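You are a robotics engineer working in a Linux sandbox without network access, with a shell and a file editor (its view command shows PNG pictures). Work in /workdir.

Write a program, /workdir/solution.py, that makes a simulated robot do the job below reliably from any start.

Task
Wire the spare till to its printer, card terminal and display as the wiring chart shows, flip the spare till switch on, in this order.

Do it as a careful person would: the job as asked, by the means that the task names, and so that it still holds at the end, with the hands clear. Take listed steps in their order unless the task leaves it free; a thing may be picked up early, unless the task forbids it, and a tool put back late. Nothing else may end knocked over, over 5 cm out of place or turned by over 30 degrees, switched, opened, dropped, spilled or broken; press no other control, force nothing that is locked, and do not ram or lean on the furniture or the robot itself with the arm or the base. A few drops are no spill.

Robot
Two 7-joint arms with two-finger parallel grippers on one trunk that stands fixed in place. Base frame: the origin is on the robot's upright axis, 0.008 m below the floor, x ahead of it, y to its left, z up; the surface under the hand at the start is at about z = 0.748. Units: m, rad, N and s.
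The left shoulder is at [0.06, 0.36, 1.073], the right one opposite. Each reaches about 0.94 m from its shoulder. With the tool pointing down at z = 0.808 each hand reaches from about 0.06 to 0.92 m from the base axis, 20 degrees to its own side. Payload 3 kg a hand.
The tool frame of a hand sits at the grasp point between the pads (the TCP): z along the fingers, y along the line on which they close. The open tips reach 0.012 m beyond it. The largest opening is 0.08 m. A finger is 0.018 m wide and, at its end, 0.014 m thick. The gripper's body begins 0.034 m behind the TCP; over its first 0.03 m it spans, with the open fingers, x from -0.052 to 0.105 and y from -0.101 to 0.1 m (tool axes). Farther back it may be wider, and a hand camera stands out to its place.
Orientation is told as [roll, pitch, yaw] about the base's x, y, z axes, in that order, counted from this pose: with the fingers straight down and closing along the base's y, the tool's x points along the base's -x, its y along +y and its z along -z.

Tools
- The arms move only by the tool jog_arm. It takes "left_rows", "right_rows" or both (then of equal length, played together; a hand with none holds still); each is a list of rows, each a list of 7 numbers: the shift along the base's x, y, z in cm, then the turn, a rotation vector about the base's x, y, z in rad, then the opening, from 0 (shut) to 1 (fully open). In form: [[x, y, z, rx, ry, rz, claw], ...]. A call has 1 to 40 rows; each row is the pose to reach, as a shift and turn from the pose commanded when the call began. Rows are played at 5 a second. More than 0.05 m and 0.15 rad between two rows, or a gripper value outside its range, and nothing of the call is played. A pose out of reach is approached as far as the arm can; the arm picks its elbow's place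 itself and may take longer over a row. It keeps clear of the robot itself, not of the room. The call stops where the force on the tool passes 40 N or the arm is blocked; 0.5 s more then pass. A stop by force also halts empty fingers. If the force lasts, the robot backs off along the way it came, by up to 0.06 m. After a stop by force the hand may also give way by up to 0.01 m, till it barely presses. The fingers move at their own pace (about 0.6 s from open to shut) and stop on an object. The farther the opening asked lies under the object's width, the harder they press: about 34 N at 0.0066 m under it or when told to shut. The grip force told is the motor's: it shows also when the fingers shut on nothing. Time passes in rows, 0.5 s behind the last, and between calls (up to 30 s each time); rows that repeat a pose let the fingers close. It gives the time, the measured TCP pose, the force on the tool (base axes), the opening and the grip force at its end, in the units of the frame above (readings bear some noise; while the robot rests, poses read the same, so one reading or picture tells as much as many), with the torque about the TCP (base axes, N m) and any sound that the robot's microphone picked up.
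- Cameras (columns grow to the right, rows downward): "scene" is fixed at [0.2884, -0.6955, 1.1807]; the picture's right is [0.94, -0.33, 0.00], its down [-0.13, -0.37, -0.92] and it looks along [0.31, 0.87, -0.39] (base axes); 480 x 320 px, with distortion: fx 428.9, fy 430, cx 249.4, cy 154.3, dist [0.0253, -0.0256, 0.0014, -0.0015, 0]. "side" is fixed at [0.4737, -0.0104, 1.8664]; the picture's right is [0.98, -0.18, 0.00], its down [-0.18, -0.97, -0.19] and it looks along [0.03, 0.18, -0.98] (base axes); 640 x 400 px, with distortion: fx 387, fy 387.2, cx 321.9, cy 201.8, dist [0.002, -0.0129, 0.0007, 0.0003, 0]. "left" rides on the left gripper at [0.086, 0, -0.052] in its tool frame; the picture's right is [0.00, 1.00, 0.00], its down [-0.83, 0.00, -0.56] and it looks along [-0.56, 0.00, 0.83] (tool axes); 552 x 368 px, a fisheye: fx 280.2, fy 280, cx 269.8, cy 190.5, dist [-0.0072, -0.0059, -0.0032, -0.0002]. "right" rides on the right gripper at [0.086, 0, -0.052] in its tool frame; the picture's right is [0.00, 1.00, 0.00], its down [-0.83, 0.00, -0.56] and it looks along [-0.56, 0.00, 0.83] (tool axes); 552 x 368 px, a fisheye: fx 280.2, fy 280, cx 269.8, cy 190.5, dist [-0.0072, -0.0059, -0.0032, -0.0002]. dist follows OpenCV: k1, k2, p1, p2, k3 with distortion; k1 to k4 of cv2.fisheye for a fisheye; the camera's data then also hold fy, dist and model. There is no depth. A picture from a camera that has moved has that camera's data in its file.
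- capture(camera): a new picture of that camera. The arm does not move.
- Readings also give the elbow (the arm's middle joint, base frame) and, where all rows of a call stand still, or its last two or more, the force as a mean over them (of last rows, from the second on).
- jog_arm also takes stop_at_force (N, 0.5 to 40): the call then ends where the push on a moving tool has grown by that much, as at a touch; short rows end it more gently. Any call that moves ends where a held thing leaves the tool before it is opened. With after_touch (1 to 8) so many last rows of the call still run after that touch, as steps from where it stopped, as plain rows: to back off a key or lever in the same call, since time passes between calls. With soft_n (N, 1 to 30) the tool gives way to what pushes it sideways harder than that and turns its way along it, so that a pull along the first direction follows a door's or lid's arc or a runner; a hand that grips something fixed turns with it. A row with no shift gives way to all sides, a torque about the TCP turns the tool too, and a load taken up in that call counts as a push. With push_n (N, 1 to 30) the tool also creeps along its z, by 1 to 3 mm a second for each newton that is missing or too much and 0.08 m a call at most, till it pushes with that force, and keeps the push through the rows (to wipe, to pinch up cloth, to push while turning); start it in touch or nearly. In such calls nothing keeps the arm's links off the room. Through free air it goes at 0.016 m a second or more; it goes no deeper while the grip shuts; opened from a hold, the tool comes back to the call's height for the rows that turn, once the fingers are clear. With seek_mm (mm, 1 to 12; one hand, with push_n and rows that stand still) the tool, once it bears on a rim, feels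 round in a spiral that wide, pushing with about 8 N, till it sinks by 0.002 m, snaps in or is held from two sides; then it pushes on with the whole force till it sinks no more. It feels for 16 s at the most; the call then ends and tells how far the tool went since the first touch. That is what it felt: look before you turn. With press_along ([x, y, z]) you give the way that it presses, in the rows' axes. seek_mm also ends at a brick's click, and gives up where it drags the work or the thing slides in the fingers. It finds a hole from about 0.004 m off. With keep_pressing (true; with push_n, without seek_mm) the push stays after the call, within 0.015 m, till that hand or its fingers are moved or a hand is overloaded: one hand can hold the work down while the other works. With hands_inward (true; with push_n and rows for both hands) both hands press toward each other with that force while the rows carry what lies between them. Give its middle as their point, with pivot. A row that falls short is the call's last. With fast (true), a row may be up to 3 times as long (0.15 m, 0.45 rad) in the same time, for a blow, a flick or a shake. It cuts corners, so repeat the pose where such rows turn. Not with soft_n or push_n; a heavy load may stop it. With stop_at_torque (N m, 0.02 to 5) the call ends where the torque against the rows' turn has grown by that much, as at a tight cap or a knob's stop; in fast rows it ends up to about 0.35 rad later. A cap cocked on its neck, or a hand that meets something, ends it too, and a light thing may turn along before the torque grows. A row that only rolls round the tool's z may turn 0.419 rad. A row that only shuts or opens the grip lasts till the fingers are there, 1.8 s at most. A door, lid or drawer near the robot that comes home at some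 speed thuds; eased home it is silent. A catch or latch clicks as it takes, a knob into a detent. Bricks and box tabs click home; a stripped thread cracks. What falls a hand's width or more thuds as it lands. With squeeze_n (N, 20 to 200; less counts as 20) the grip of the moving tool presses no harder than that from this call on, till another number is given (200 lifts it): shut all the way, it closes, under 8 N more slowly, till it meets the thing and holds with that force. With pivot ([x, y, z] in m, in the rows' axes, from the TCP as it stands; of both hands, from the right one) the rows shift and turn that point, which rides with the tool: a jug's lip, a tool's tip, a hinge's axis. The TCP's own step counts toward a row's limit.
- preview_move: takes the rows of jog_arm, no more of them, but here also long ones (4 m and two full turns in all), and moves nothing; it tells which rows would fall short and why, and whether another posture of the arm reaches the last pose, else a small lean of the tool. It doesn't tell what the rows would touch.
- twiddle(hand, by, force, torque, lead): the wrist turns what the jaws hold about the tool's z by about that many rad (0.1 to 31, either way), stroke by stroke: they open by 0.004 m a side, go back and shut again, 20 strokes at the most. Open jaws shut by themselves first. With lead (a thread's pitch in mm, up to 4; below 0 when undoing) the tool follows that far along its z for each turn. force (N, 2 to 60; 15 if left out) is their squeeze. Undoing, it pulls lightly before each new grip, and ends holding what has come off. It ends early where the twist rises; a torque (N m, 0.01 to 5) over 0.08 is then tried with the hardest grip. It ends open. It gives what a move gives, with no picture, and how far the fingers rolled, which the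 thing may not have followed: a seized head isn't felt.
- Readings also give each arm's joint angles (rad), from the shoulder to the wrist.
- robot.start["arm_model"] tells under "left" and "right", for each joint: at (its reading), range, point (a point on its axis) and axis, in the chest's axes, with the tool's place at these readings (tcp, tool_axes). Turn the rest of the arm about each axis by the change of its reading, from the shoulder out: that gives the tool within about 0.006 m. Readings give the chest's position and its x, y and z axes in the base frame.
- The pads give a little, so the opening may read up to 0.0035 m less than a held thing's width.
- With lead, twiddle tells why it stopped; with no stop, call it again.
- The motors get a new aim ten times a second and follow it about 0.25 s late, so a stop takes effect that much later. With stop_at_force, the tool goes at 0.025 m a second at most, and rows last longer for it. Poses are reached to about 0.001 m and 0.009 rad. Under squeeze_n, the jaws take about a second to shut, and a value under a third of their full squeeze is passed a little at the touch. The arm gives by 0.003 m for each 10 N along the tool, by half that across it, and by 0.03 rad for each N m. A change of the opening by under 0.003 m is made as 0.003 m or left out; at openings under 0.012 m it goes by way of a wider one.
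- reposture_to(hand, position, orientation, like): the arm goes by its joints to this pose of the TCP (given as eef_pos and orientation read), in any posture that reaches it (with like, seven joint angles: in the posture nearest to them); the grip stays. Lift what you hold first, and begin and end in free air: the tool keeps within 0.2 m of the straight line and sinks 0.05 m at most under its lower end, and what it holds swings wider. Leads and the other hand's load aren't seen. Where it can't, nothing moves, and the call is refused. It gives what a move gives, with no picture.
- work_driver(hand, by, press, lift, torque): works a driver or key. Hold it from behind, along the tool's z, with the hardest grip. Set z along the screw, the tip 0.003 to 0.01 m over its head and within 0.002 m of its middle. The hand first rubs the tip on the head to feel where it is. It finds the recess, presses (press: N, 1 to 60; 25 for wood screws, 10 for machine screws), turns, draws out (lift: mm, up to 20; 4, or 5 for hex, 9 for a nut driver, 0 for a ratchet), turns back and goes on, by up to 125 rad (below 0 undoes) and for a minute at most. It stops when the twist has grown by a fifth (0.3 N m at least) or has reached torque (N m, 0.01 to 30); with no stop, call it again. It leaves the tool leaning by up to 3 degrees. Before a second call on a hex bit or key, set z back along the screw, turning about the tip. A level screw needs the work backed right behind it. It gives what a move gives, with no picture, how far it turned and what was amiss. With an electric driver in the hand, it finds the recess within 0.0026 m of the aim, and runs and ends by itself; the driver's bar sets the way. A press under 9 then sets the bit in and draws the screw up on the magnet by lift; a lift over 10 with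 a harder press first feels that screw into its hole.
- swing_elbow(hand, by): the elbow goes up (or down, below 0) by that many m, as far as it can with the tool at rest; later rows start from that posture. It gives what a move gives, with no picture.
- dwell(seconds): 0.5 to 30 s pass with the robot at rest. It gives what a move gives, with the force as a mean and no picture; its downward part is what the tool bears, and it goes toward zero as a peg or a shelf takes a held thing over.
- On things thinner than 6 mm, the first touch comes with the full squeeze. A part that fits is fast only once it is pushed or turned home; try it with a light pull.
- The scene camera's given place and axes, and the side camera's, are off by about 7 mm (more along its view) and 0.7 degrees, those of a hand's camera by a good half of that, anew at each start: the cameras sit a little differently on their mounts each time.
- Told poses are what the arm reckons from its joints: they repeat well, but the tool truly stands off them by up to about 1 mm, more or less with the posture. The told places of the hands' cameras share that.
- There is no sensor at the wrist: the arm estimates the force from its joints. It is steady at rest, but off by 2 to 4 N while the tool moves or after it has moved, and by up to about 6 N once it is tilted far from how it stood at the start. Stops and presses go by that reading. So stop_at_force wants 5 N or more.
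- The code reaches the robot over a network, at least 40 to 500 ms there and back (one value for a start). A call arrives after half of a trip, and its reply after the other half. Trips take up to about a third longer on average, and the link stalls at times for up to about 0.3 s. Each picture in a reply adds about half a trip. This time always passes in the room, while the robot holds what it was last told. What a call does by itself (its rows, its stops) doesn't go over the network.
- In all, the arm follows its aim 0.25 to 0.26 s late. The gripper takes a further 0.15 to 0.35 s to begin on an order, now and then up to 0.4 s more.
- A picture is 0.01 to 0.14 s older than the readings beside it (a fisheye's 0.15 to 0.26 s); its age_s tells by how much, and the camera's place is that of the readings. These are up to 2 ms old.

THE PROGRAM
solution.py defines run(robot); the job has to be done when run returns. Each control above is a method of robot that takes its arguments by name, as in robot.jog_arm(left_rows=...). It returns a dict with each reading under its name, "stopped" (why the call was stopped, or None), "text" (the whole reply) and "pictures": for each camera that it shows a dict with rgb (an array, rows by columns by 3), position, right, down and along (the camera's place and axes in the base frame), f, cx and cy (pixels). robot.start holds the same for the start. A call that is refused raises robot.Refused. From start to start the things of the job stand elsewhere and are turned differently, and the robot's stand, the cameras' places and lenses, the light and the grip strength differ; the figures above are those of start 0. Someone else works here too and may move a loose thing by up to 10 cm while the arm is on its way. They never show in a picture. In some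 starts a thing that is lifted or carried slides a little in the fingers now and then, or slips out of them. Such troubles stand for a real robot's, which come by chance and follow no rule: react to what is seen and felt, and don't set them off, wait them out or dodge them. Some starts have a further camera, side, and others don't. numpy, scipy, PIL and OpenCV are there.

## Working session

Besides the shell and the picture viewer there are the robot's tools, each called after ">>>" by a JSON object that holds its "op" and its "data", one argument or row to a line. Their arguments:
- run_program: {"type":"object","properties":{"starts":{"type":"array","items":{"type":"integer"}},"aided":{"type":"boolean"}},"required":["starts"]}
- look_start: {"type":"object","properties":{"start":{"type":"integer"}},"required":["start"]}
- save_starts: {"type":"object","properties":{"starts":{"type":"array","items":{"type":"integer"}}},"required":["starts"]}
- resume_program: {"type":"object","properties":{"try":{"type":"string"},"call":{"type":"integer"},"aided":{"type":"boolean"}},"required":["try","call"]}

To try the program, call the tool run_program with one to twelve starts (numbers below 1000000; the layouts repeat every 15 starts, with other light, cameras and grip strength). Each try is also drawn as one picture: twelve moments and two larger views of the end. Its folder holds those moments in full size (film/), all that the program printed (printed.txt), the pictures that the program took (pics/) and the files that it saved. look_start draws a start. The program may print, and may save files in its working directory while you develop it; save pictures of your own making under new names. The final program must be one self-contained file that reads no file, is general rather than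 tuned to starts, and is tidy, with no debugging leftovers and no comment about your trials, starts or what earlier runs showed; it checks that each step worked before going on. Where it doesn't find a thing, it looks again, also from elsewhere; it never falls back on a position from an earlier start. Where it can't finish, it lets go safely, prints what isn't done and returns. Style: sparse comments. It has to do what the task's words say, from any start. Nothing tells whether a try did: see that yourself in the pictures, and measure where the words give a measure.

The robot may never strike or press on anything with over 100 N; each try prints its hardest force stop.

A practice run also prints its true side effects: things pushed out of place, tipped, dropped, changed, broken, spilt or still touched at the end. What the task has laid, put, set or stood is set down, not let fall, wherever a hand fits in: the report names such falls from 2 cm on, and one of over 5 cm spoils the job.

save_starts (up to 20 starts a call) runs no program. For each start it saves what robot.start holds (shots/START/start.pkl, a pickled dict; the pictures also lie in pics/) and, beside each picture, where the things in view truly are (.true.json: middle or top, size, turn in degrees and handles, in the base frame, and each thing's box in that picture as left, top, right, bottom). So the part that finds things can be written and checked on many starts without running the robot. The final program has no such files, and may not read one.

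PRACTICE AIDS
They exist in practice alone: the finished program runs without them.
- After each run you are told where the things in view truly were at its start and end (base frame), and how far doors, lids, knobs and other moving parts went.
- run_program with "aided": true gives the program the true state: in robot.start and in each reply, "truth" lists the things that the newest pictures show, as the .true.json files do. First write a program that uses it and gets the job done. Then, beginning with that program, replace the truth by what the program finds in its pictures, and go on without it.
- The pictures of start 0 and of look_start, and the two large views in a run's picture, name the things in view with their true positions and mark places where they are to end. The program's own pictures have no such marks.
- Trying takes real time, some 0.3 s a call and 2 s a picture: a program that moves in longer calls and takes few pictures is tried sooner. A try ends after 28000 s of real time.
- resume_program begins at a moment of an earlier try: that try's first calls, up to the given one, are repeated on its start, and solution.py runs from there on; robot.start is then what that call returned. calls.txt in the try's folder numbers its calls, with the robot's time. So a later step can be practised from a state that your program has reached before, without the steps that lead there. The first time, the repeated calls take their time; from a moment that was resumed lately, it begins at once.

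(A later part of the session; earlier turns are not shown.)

View /workdir/v/ends.png

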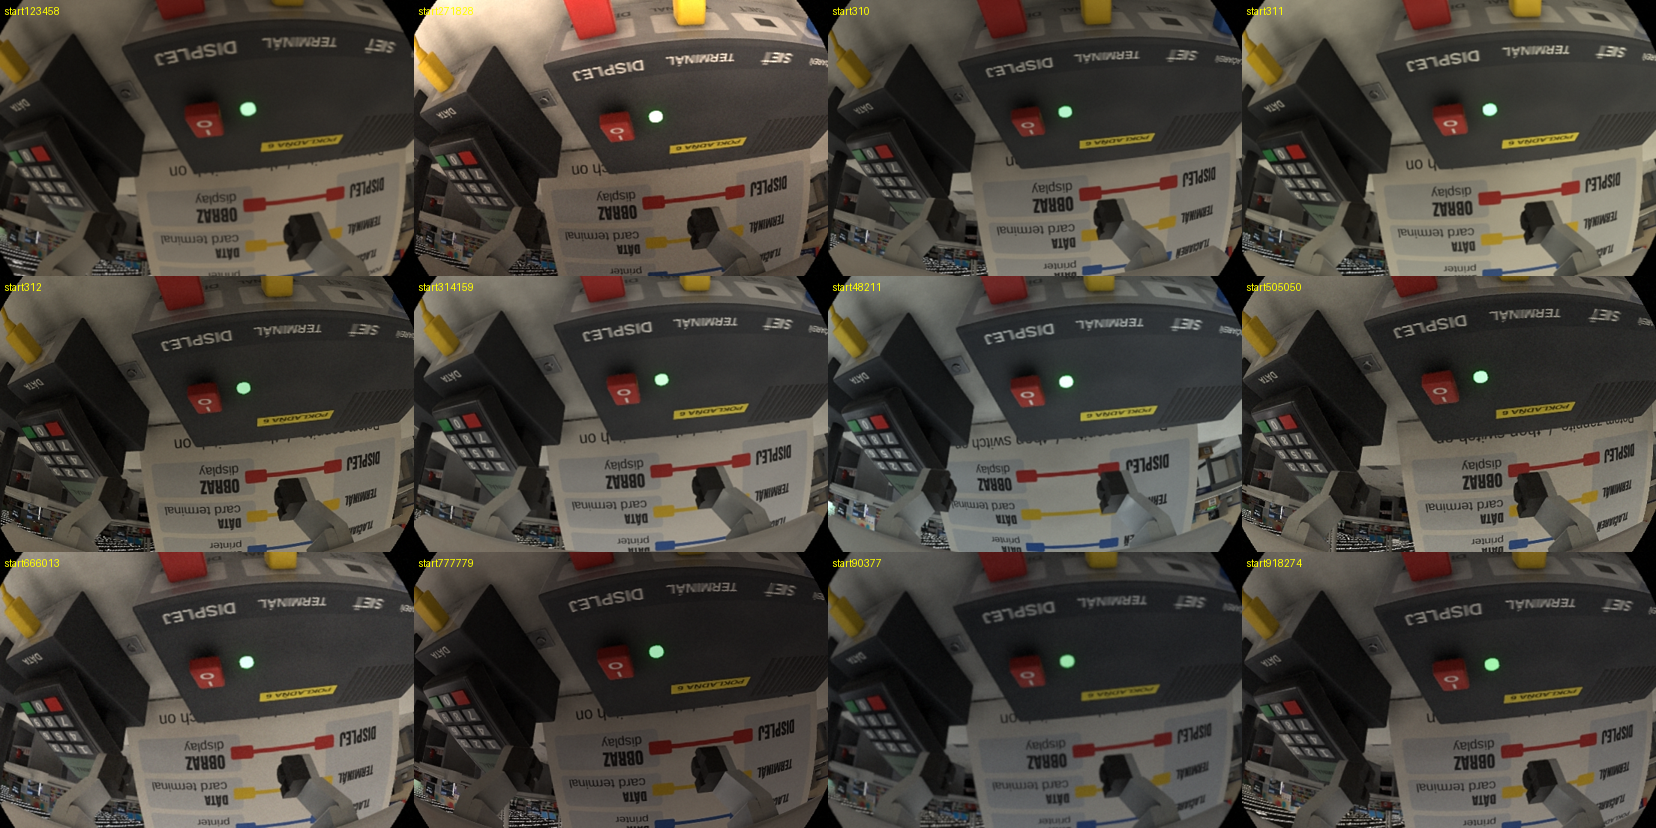

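>>> {"op": "run_program", "data": {
  "starts": [15003,150005,225006,375007,450009,525010,600011,675012,750001,825008,900003,975005]
}}

```text
start 15003: the program ran to its end; ended at 470 s after 279 calls; force stops 0; side effects: none; picture: runs/018_start15003/film.png
truly, at the start (base frame, m): blue lead middle [0.62, 0.372, 0.747]; blue plug middle [0.766, 0.451, 0.75], turned -105.0 degrees; blue plug middle [0.705, 0.229, 0.75], turned -105.0 degrees; yellow lead middle [0.566, 0.027, 0.747]; yellow plug middle [0.68, 0.15, 0.751], turned -86.0 degrees; yellow plug middle [0.695, -0.079, 0.751], turned -86.0 degrees; red lead middle [0.437, -0.165, 0.742]; red plug middle [0.592, -0.106, 0.751], turned -113.0 degrees; red plug middle [0.502, -0.318, 0.751], turned -113.0 degrees; spare till switch middle [0.817, -0.126, 0.807], turned to -12.0 degrees (shut -12.0, open 12.0)
truly, at the end (base frame, m): blue lead middle [0.621, 0.129, 0.76]; blue plug middle [0.74, 0.243, 0.781], turned -89.0 degrees; blue plug middle [0.743, 0.023, 0.78], turned -89.0 degrees; yellow lead middle [0.623, -0.17, 0.759]; yellow plug middle [0.746, -0.077, 0.781], turned -90.0 degrees; yellow plug middle [0.748, -0.257, 0.781], turned -89.0 degrees; red lead middle [0.633, -0.264, 0.76]; red plug middle [0.745, -0.127, 0.781], turned -89.0 degrees; red plug middle [0.748, -0.397, 0.781], turned -90.0 degrees; spare till switch middle [0.818, -0.126, 0.807], turned to 12.0 degrees (shut -12.0, open 12.0)
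truly, parts that move: spare till switch turns from -12 (shut) to 12 (open) degrees: -12 at the start, -12 to 12 on the way, 12 at the end
The till is wired and switched on.

start 150005: the program ran to its end; ended at 571 s after 303 calls; force stops 0; side effects: none; picture: runs/018_start150005/film.png
truly, at the start (base frame, m): blue lead middle [0.452, 0.2, 0.735]; blue plug middle [0.598, 0.266, 0.738], turned -111.0 degrees; blue plug middle [0.532, 0.047, 0.738], turned -112.0 degrees; yellow lead middle [0.499, 0.046, 0.735]; yellow plug middle [0.639, 0.139, 0.739], turned -100.0 degrees; yellow plug middle [0.6, -0.087, 0.739], turned -100.0 degrees; red lead middle [0.515, -0.373, 0.735]; red plug middle [0.55, -0.21, 0.738], turned -56.0 degrees; red plug middle [0.679, -0.4, 0.738], turned -56.0 degrees; spare till switch middle [0.791, -0.089, 0.795], turned to -12.0 degrees (shut -12.0, open 12.0)
truly, at the end (base frame, m): blue lead middle [0.591, 0.162, 0.747]; blue plug middle [0.707, 0.278, 0.768], turned -88.0 degrees; blue plug middle [0.714, 0.058, 0.768], turned -88.0 degrees; yellow lead middle [0.598, -0.133, 0.747]; yellow plug middle [0.719, -0.041, 0.768], turned -88.0 degrees; yellow plug middle [0.725, -0.221, 0.768], turned -88.0 degrees; red lead middle [0.61, -0.231, 0.747]; red plug middle [0.719, -0.091, 0.768], turned -88.0 degrees; red plug middle [0.727, -0.361, 0.768], turned -88.0 degrees; spare till switch middle [0.792, -0.089, 0.795], turned to 12.0 degrees (shut -12.0, open 12.0)
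truly, parts that move: spare till switch turns from -12 (shut) to 12 (open) degrees: -12 at the start, -12 to 12 on the way, 12 at the end
The till is wired and switched on.

start 225006: the program ran to its end; ended at 436 s after 251 calls; force stops 0; side effects: none; picture: runs/018_start225006/film.png
truly, at the start (base frame, m): blue lead middle [0.502, 0.299, 0.739]; blue plug middle [0.619, 0.417, 0.742], turned -88.0 degrees; blue plug middle [0.626, 0.188, 0.742], turned -88.0 degrees; yellow lead middle [0.5, 0.096, 0.74]; yellow plug middle [0.598, 0.232, 0.743], turned -79.0 degrees; yellow plug middle [0.642, 0.006, 0.743], turned -79.0 degrees; red lead middle [0.536, -0.203, 0.739]; red plug middle [0.605, -0.052, 0.743], turned -68.0 degrees; red plug middle [0.69, -0.265, 0.743], turned -68.0 degrees; spare till switch middle [0.818, 0.006, 0.799], turned to -12.0 degrees (shut -12.0, open 12.0)
truly, at the end (base frame, m): blue lead middle [0.634, 0.27, 0.752]; blue plug middle [0.757, 0.378, 0.773], turned -92.0 degrees; blue plug middle [0.751, 0.158, 0.773], turned -92.0 degrees; yellow lead middle [0.623, -0.025, 0.751]; yellow plug middle [0.75, 0.058, 0.773], turned -92.0 degrees; yellow plug middle [0.744, -0.122, 0.773], turned -92.0 degrees; red lead middle [0.629, -0.121, 0.751]; red plug middle [0.746, 0.008, 0.773], turned -92.0 degrees; red plug middle [0.738, -0.261, 0.772], turned -92.0 degrees; spare till switch middle [0.819, 0.006, 0.799], turned to 12.0 degrees (shut -12.0, open 12.0)
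truly, parts that move: spare till switch turns from -12 (shut) to 12 (open) degrees: -12 at the start, -12 to 12 on the way, 12 at the end
The till is wired and switched on.

start 375007: the program ran to its end; ended at 404 s after 241 calls; force stops 0; side effects: none; picture: runs/018_start375007/film.png
truly, at the start (base frame, m): blue lead middle [0.467, 0.331, 0.749]; blue plug middle [0.624, 0.385, 0.752], turned -115.0 degrees; blue plug middle [0.528, 0.176, 0.752], turned -115.0 degrees; yellow lead middle [0.611, 0.111, 0.749]; yellow plug middle [0.743, 0.214, 0.753], turned -95.0 degrees; yellow plug middle [0.721, -0.015, 0.753], turned -95.0 degrees; red lead middle [0.595, -0.255, 0.749]; red plug middle [0.728, -0.154, 0.752], turned -97.0 degrees; red plug middle [0.701, -0.383, 0.752], turned -97.0 degrees; spare till switch middle [0.836, -0.08, 0.809], turned to -12.0 degrees (shut -12.0, open 12.0)
truly, at the end (base frame, m): blue lead middle [0.621, 0.159, 0.761]; blue plug middle [0.73, 0.281, 0.782], turned -85.0 degrees; blue plug middle [0.751, 0.062, 0.782], turned -85.0 degrees; yellow lead middle [0.646, -0.136, 0.761]; yellow plug middle [0.762, -0.037, 0.782], turned -85.0 degrees; yellow plug middle [0.779, -0.216, 0.782], turned -85.0 degrees; red lead middle [0.665, -0.233, 0.761]; red plug middle [0.765, -0.087, 0.782], turned -85.0 degrees; red plug middle [0.79, -0.356, 0.782], turned -85.0 degrees; spare till switch middle [0.837, -0.08, 0.809], turned to 12.0 degrees (shut -12.0, open 12.0)
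truly, parts that move: spare till switch turns from -12 (shut) to 12 (open) degrees: -12 at the start, -12 to 12 on the way, 12 at the end
The till is wired and switched on.

start 450009: the program ran to its end; ended at 458 s after 278 calls; force stops 0; side effects: none; picture: runs/018_start450009/film.png
truly, at the start (base frame, m): blue lead middle [0.598, 0.444, 0.75]; blue plug middle [0.753, 0.505, 0.753], turned -112.0 degrees; blue plug middle [0.666, 0.291, 0.753], turned -112.0 degrees; yellow lead middle [0.497, 0.08, 0.751]; yellow plug middle [0.654, 0.166, 0.754], turned -99.0 degrees; yellow plug middle [0.578, -0.058, 0.754], turned -102.0 degrees; red lead middle [0.441, -0.132, 0.747]; red plug middle [0.562, -0.018, 0.754], turned -93.0 degrees; red plug middle [0.559, -0.249, 0.754], turned -91.0 degrees; spare till switch middle [0.815, -0.041, 0.81], turned to -12.0 degrees (shut -12.0, open 12.0)
truly, at the end (base frame, m): blue lead middle [0.627, 0.22, 0.763]; blue plug middle [0.749, 0.33, 0.784], turned -91.0 degrees; blue plug middle [0.746, 0.11, 0.784], turned -91.0 degrees; yellow lead middle [0.621, -0.079, 0.763]; yellow plug middle [0.746, 0.01, 0.784], turned -91.0 degrees; yellow plug middle [0.743, -0.17, 0.784], turned -91.0 degrees; red lead middle [0.628, -0.174, 0.762]; red plug middle [0.743, -0.04, 0.784], turned -91.0 degrees; red plug middle [0.739, -0.31, 0.784], turned -91.0 degrees; spare till switch middle [0.816, -0.041, 0.81], turned to 12.0 degrees (shut -12.0, open 12.0)
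truly, parts that move: spare till switch turns from -12 (shut) to 12 (open) degrees: -12 at the start, -12 to 12 on the way, 12 at the end
The till is wired and switched on.

start 525010: the program ran to its end; ended at 518 s after 294 calls; force stops 0; side effects: none; picture: runs/018_start525010/film.png
truly, at the start (base frame, m): blue lead middle [0.426, 0.211, 0.745]; blue plug middle [0.516, 0.35, 0.749], turned -77.0 degrees; blue plug middle [0.57, 0.127, 0.749], turned -77.0 degrees; yellow lead middle [0.5, 0.104, 0.746]; yellow plug middle [0.653, 0.173, 0.75], turned -109.0 degrees; yellow plug middle [0.578, -0.045, 0.75], turned -109.0 degrees; red lead middle [0.537, -0.177, 0.746]; red plug middle [0.69, -0.11, 0.75], turned -110.0 degrees; red plug middle [0.611, -0.327, 0.75], turned -110.0 degrees; spare till switch middle [0.792, -0.012, 0.806], turned to -12.0 degrees (shut -12.0, open 12.0)
truly, at the end (base frame, m): blue lead middle [0.589, 0.237, 0.759]; blue plug middle [0.704, 0.355, 0.78], turned -87.0 degrees; blue plug middle [0.714, 0.135, 0.78], turned -87.0 degrees; yellow lead middle [0.6, -0.059, 0.759]; yellow plug middle [0.72, 0.035, 0.78], turned -88.0 degrees; yellow plug middle [0.728, -0.144, 0.78], turned -87.0 degrees; red lead middle [0.614, -0.156, 0.759]; red plug middle [0.721, -0.015, 0.78], turned -88.0 degrees; red plug middle [0.733, -0.284, 0.78], turned -87.0 degrees; spare till switch middle [0.794, -0.011, 0.806], turned to 12.0 degrees (shut -12.0, open 12.0)
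truly, parts that move: spare till switch turns from -12 (shut) to 12 (open) degrees: -12 at the start, -12 to 12 on the way, 12 at the end
The till is wired and switched on.

start 600011: the program ran to its end; ended at 534 s after 282 calls; force stops 0; side effects: none; picture: runs/018_start600011/film.png
truly, at the start (base frame, m): blue lead middle [0.456, 0.268, 0.74]; blue plug middle [0.578, 0.383, 0.747], turned -90.0 degrees; blue plug middle [0.573, 0.151, 0.748], turned -92.0 degrees; yellow lead middle [0.551, 0.073, 0.744]; yellow plug middle [0.684, 0.176, 0.748], turned -96.0 degrees; yellow plug middle [0.661, -0.053, 0.748], turned -96.0 degrees; red lead middle [0.574, -0.254, 0.744]; red plug middle [0.715, -0.166, 0.748], turned -102.0 degrees; red plug middle [0.668, -0.391, 0.748], turned -102.0 degrees; spare till switch middle [0.829, -0.029, 0.804], turned to -12.0 degrees (shut -12.0, open 12.0)
truly, at the end (base frame, m): blue lead middle [0.639, 0.231, 0.757]; blue plug middle [0.76, 0.342, 0.778], turned -91.0 degrees; blue plug middle [0.758, 0.122, 0.778], turned -90.0 degrees; yellow lead middle [0.633, -0.063, 0.756]; yellow plug middle [0.759, 0.022, 0.778], turned -91.0 degrees; yellow plug middle [0.757, -0.158, 0.778], turned -90.0 degrees; red lead middle [0.642, -0.163, 0.758]; red plug middle [0.756, -0.028, 0.778], turned -90.0 degrees; red plug middle [0.754, -0.298, 0.778], turned -91.0 degrees; spare till switch middle [0.83, -0.029, 0.804], turned to 12.0 degrees (shut -12.0, open 12.0)
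truly, parts that move: spare till switch turns from -12 (shut) to 12 (open) degrees: -12 at the start, -12 to 12 on the way, 12 at the end
The till is wired and switched on.

start 675012: the program ran to its end; ended at 485 s after 283 calls; force stops 0; side effects: none; picture: runs/018_start675012/film.png
truly, at the start (base frame, m): blue lead middle [0.433, 0.223, 0.735]; blue plug middle [0.557, 0.332, 0.744], turned -92.0 degrees; blue plug middle [0.55, 0.103, 0.745], turned -95.0 degrees; yellow lead middle [0.538, 0.125, 0.741]; yellow plug middle [0.691, 0.194, 0.745], turned -109.0 degrees; yellow plug middle [0.616, -0.023, 0.745], turned -109.0 degrees; red lead middle [0.503, -0.138, 0.741]; red plug middle [0.658, -0.077, 0.745], turned -112.0 degrees; red plug middle [0.572, -0.29, 0.745], turned -112.0 degrees; spare till switch middle [0.804, -0.065, 0.801], turned to -12.0 degrees (shut -12.0, open 12.0)
truly, at the end (base frame, m): blue lead middle [0.624, 0.202, 0.753]; blue plug middle [0.748, 0.308, 0.774], turned -93.0 degrees; blue plug middle [0.739, 0.088, 0.774], turned -93.0 degrees; yellow lead middle [0.608, -0.097, 0.753]; yellow plug middle [0.736, -0.012, 0.774], turned -93.0 degrees; yellow plug middle [0.728, -0.192, 0.774], turned -93.0 degrees; red lead middle [0.613, -0.193, 0.753]; red plug middle [0.732, -0.062, 0.775], turned -92.0 degrees; red plug middle [0.72, -0.331, 0.774], turned -93.0 degrees; spare till switch middle [0.805, -0.065, 0.801], turned to 12.0 degrees (shut -12.0, open 12.0)
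truly, parts that move: spare till switch turns from -12 (shut) to 12 (open) degrees: -12 at the start, -12 to 12 on the way, 12 at the end
The till is wired and switched on.

start 750001: the program ran to its end; ended at 436 s after 267 calls; force stops 0; side effects: none; picture: runs/018_start750001/film.png
truly, at the start (base frame, m): blue lead middle [0.52, 0.316, 0.745]; blue plug middle [0.618, 0.449, 0.748], turned -81.0 degrees; blue plug middle [0.66, 0.223, 0.748], turned -83.0 degrees; yellow lead middle [0.562, 0.251, 0.746]; yellow plug middle [0.679, 0.366, 0.749], turned -87.0 degrees; yellow plug middle [0.691, 0.137, 0.749], turned -92.0 degrees; red lead middle [0.595, -0.22, 0.745]; red plug middle [0.7, -0.091, 0.749], turned -83.0 degrees; red plug middle [0.729, -0.319, 0.749], turned -83.0 degrees; spare till switch middle [0.808, 0.056, 0.805], turned to -12.0 degrees (shut -12.0, open 12.0)
truly, at the end (base frame, m): blue lead middle [0.599, 0.3, 0.757]; blue plug middle [0.711, 0.42, 0.778], turned -86.0 degrees; blue plug middle [0.726, 0.2, 0.778], turned -86.0 degrees; yellow lead middle [0.616, 0.009, 0.757]; yellow plug middle [0.735, 0.101, 0.779], turned -86.0 degrees; yellow plug middle [0.747, -0.079, 0.779], turned -86.0 degrees; red lead middle [0.632, -0.092, 0.759]; red plug middle [0.736, 0.051, 0.779], turned -86.0 degrees; red plug middle [0.754, -0.219, 0.779], turned -86.0 degrees; spare till switch middle [0.809, 0.056, 0.805], turned to 12.0 degrees (shut -12.0, open 12.0)
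truly, parts that move: spare till switch turns from -12 (shut) to 12 (open) degrees: -12 at the start, -12 to 12 on the way, 12 at the end
The till is wired and switched on.

start 825008: the program ran to its end; ended at 497 s after 302 calls; force stops 0; side effects: none; picture: runs/018_start825008/film.png
truly, at the start (base frame, m): blue lead middle [0.481, 0.247, 0.748]; blue plug middle [0.568, 0.389, 0.751], turned -75.0 degrees; blue plug middle [0.627, 0.167, 0.751], turned -75.0 degrees; yellow lead middle [0.534, 0.132, 0.748]; yellow plug middle [0.678, 0.218, 0.752], turned -102.0 degrees; yellow plug middle [0.629, -0.006, 0.752], turned -102.0 degrees; red lead middle [0.493, -0.212, 0.748]; red plug middle [0.538, -0.051, 0.751], turned -59.0 degrees; red plug middle [0.655, -0.249, 0.751], turned -59.0 degrees; spare till switch middle [0.808, 0.012, 0.808], turned to -12.0 degrees (shut -12.0, open 12.0)
truly, at the end (base frame, m): blue lead middle [0.628, 0.278, 0.76]; blue plug middle [0.752, 0.385, 0.781], turned -92.0 degrees; blue plug middle [0.743, 0.165, 0.781], turned -92.0 degrees; yellow lead middle [0.613, -0.018, 0.76]; yellow plug middle [0.741, 0.065, 0.781], turned -92.0 degrees; yellow plug middle [0.733, -0.115, 0.781], turned -92.0 degrees; red lead middle [0.618, -0.116, 0.76]; red plug middle [0.736, 0.015, 0.781], turned -93.0 degrees; red plug middle [0.725, -0.255, 0.781], turned -92.0 degrees; spare till switch middle [0.81, 0.012, 0.808], turned to 12.0 degrees (shut -12.0, open 12.0)
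truly, parts that move: spare till switch turns from -12 (shut) to 12 (open) degrees: -12 at the start, -12 to 12 on the way, 12 at the end
The till is wired and switched on.

start 900003: the program ran to its end; ended at 477 s after 281 calls; force stops 0; side effects: none; picture: runs/018_start900003/film.png
truly, at the start (base frame, m): blue lead middle [0.62, 0.372, 0.748]; blue plug middle [0.766, 0.451, 0.751], turned -105.0 degrees; blue plug middle [0.705, 0.229, 0.751], turned -105.0 degrees; yellow lead middle [0.566, 0.027, 0.748]; yellow plug middle [0.68, 0.15, 0.752], turned -86.0 degrees; yellow plug middle [0.695, -0.079, 0.752], turned -86.0 degrees; red lead middle [0.437, -0.165, 0.743]; red plug middle [0.592, -0.106, 0.751], turned -113.0 degrees; red plug middle [0.502, -0.318, 0.751], turned -113.0 degrees; spare till switch middle [0.817, -0.126, 0.808], turned to -12.0 degrees (shut -12.0, open 12.0)
truly, at the end (base frame, m): blue lead middle [0.621, 0.129, 0.76]; blue plug middle [0.74, 0.243, 0.781], turned -89.0 degrees; blue plug middle [0.743, 0.023, 0.781], turned -89.0 degrees; yellow lead middle [0.623, -0.17, 0.76]; yellow plug middle [0.746, -0.077, 0.781], turned -89.0 degrees; yellow plug middle [0.748, -0.257, 0.781], turned -89.0 degrees; red lead middle [0.633, -0.264, 0.76]; red plug middle [0.745, -0.127, 0.781], turned -89.0 degrees; red plug middle [0.748, -0.397, 0.781], turned -90.0 degrees; spare till switch middle [0.818, -0.126, 0.808], turned to 12.0 degrees (shut -12.0, open 12.0)
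truly, parts that move: spare till switch turns from -12 (shut) to 12 (open) degrees: -12 at the start, -12 to 12 on the way, 12 at the end
The till is wired and switched on.

start 975005: the program ran to its end; ended at 647 s after 319 calls; force stops 0; side effects: none; picture: runs/018_start975005/film.png
truly, at the start (base frame, m): blue lead middle [0.452, 0.2, 0.753]; blue plug middle [0.598, 0.267, 0.755], turned -111.0 degrees; blue plug middle [0.532, 0.048, 0.756], turned -112.0 degrees; yellow lead middle [0.499, 0.046, 0.752]; yellow plug middle [0.639, 0.139, 0.756], turned -100.0 degrees; yellow plug middle [0.6, -0.087, 0.756], turned -100.0 degrees; red lead middle [0.515, -0.373, 0.752]; red plug middle [0.55, -0.21, 0.756], turned -56.0 degrees; red plug middle [0.679, -0.4, 0.756], turned -56.0 degrees; spare till switch middle [0.791, -0.089, 0.812], turned to -12.0 degrees (shut -12.0, open 12.0)
truly, at the end (base frame, m): blue lead middle [0.591, 0.162, 0.765]; blue plug middle [0.707, 0.278, 0.786], turned -88.0 degrees; blue plug middle [0.714, 0.058, 0.786], turned -88.0 degrees; yellow lead middle [0.598, -0.13, 0.764]; yellow plug middle [0.719, -0.041, 0.786], turned -89.0 degrees; yellow plug middle [0.725, -0.221, 0.786], turned -88.0 degrees; red lead middle [0.61, -0.231, 0.766]; red plug middle [0.719, -0.091, 0.786], turned -88.0 degrees; red plug middle [0.727, -0.361, 0.786], turned -88.0 degrees; spare till switch middle [0.792, -0.089, 0.812], turned to 12.0 degrees (shut -12.0, open 12.0)
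truly, parts that move: spare till switch turns from -12 (shut) to 12 (open) degrees: -12 at the start, -12 to 12 on the way, 12 at the end
Attempt 1: the plug has slipped out of the fingers
The till is wired and switched on.
```

View /workdir/runs/018_start975005/film.png

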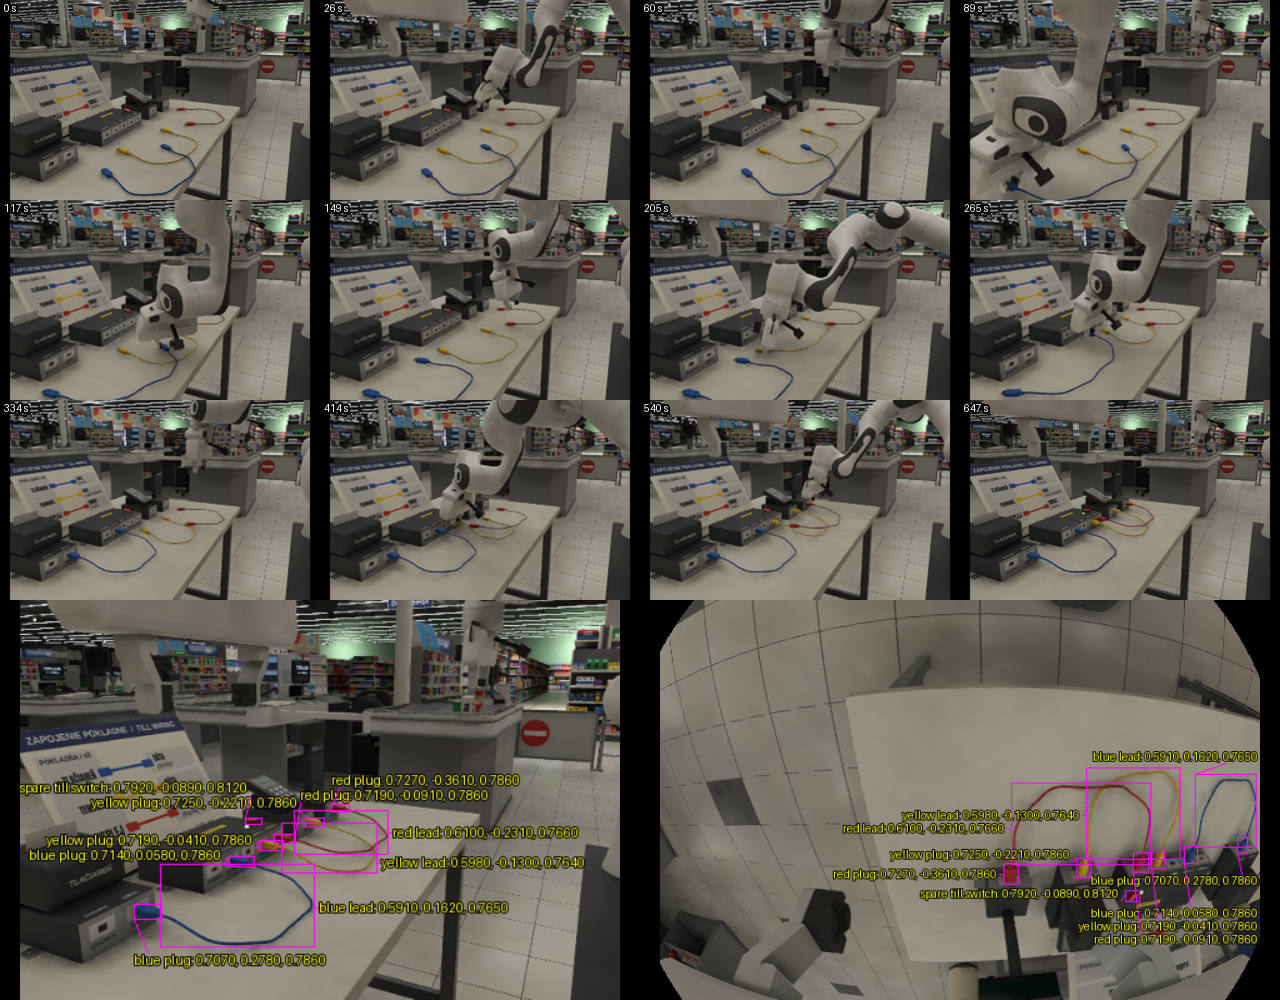

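```bash
cd /workdir && cmp solution.py final_016.py && echo same && grep -nE "open\(|pickle|truth|imwrite|\.save\(" solution.py; cat runs/01[678]_*/printed.txt | sort | uniq -c
```

```text
same
      1 Attempt 1: the plug has slipped out of the fingers
     36 The till is wired and switched on.
```

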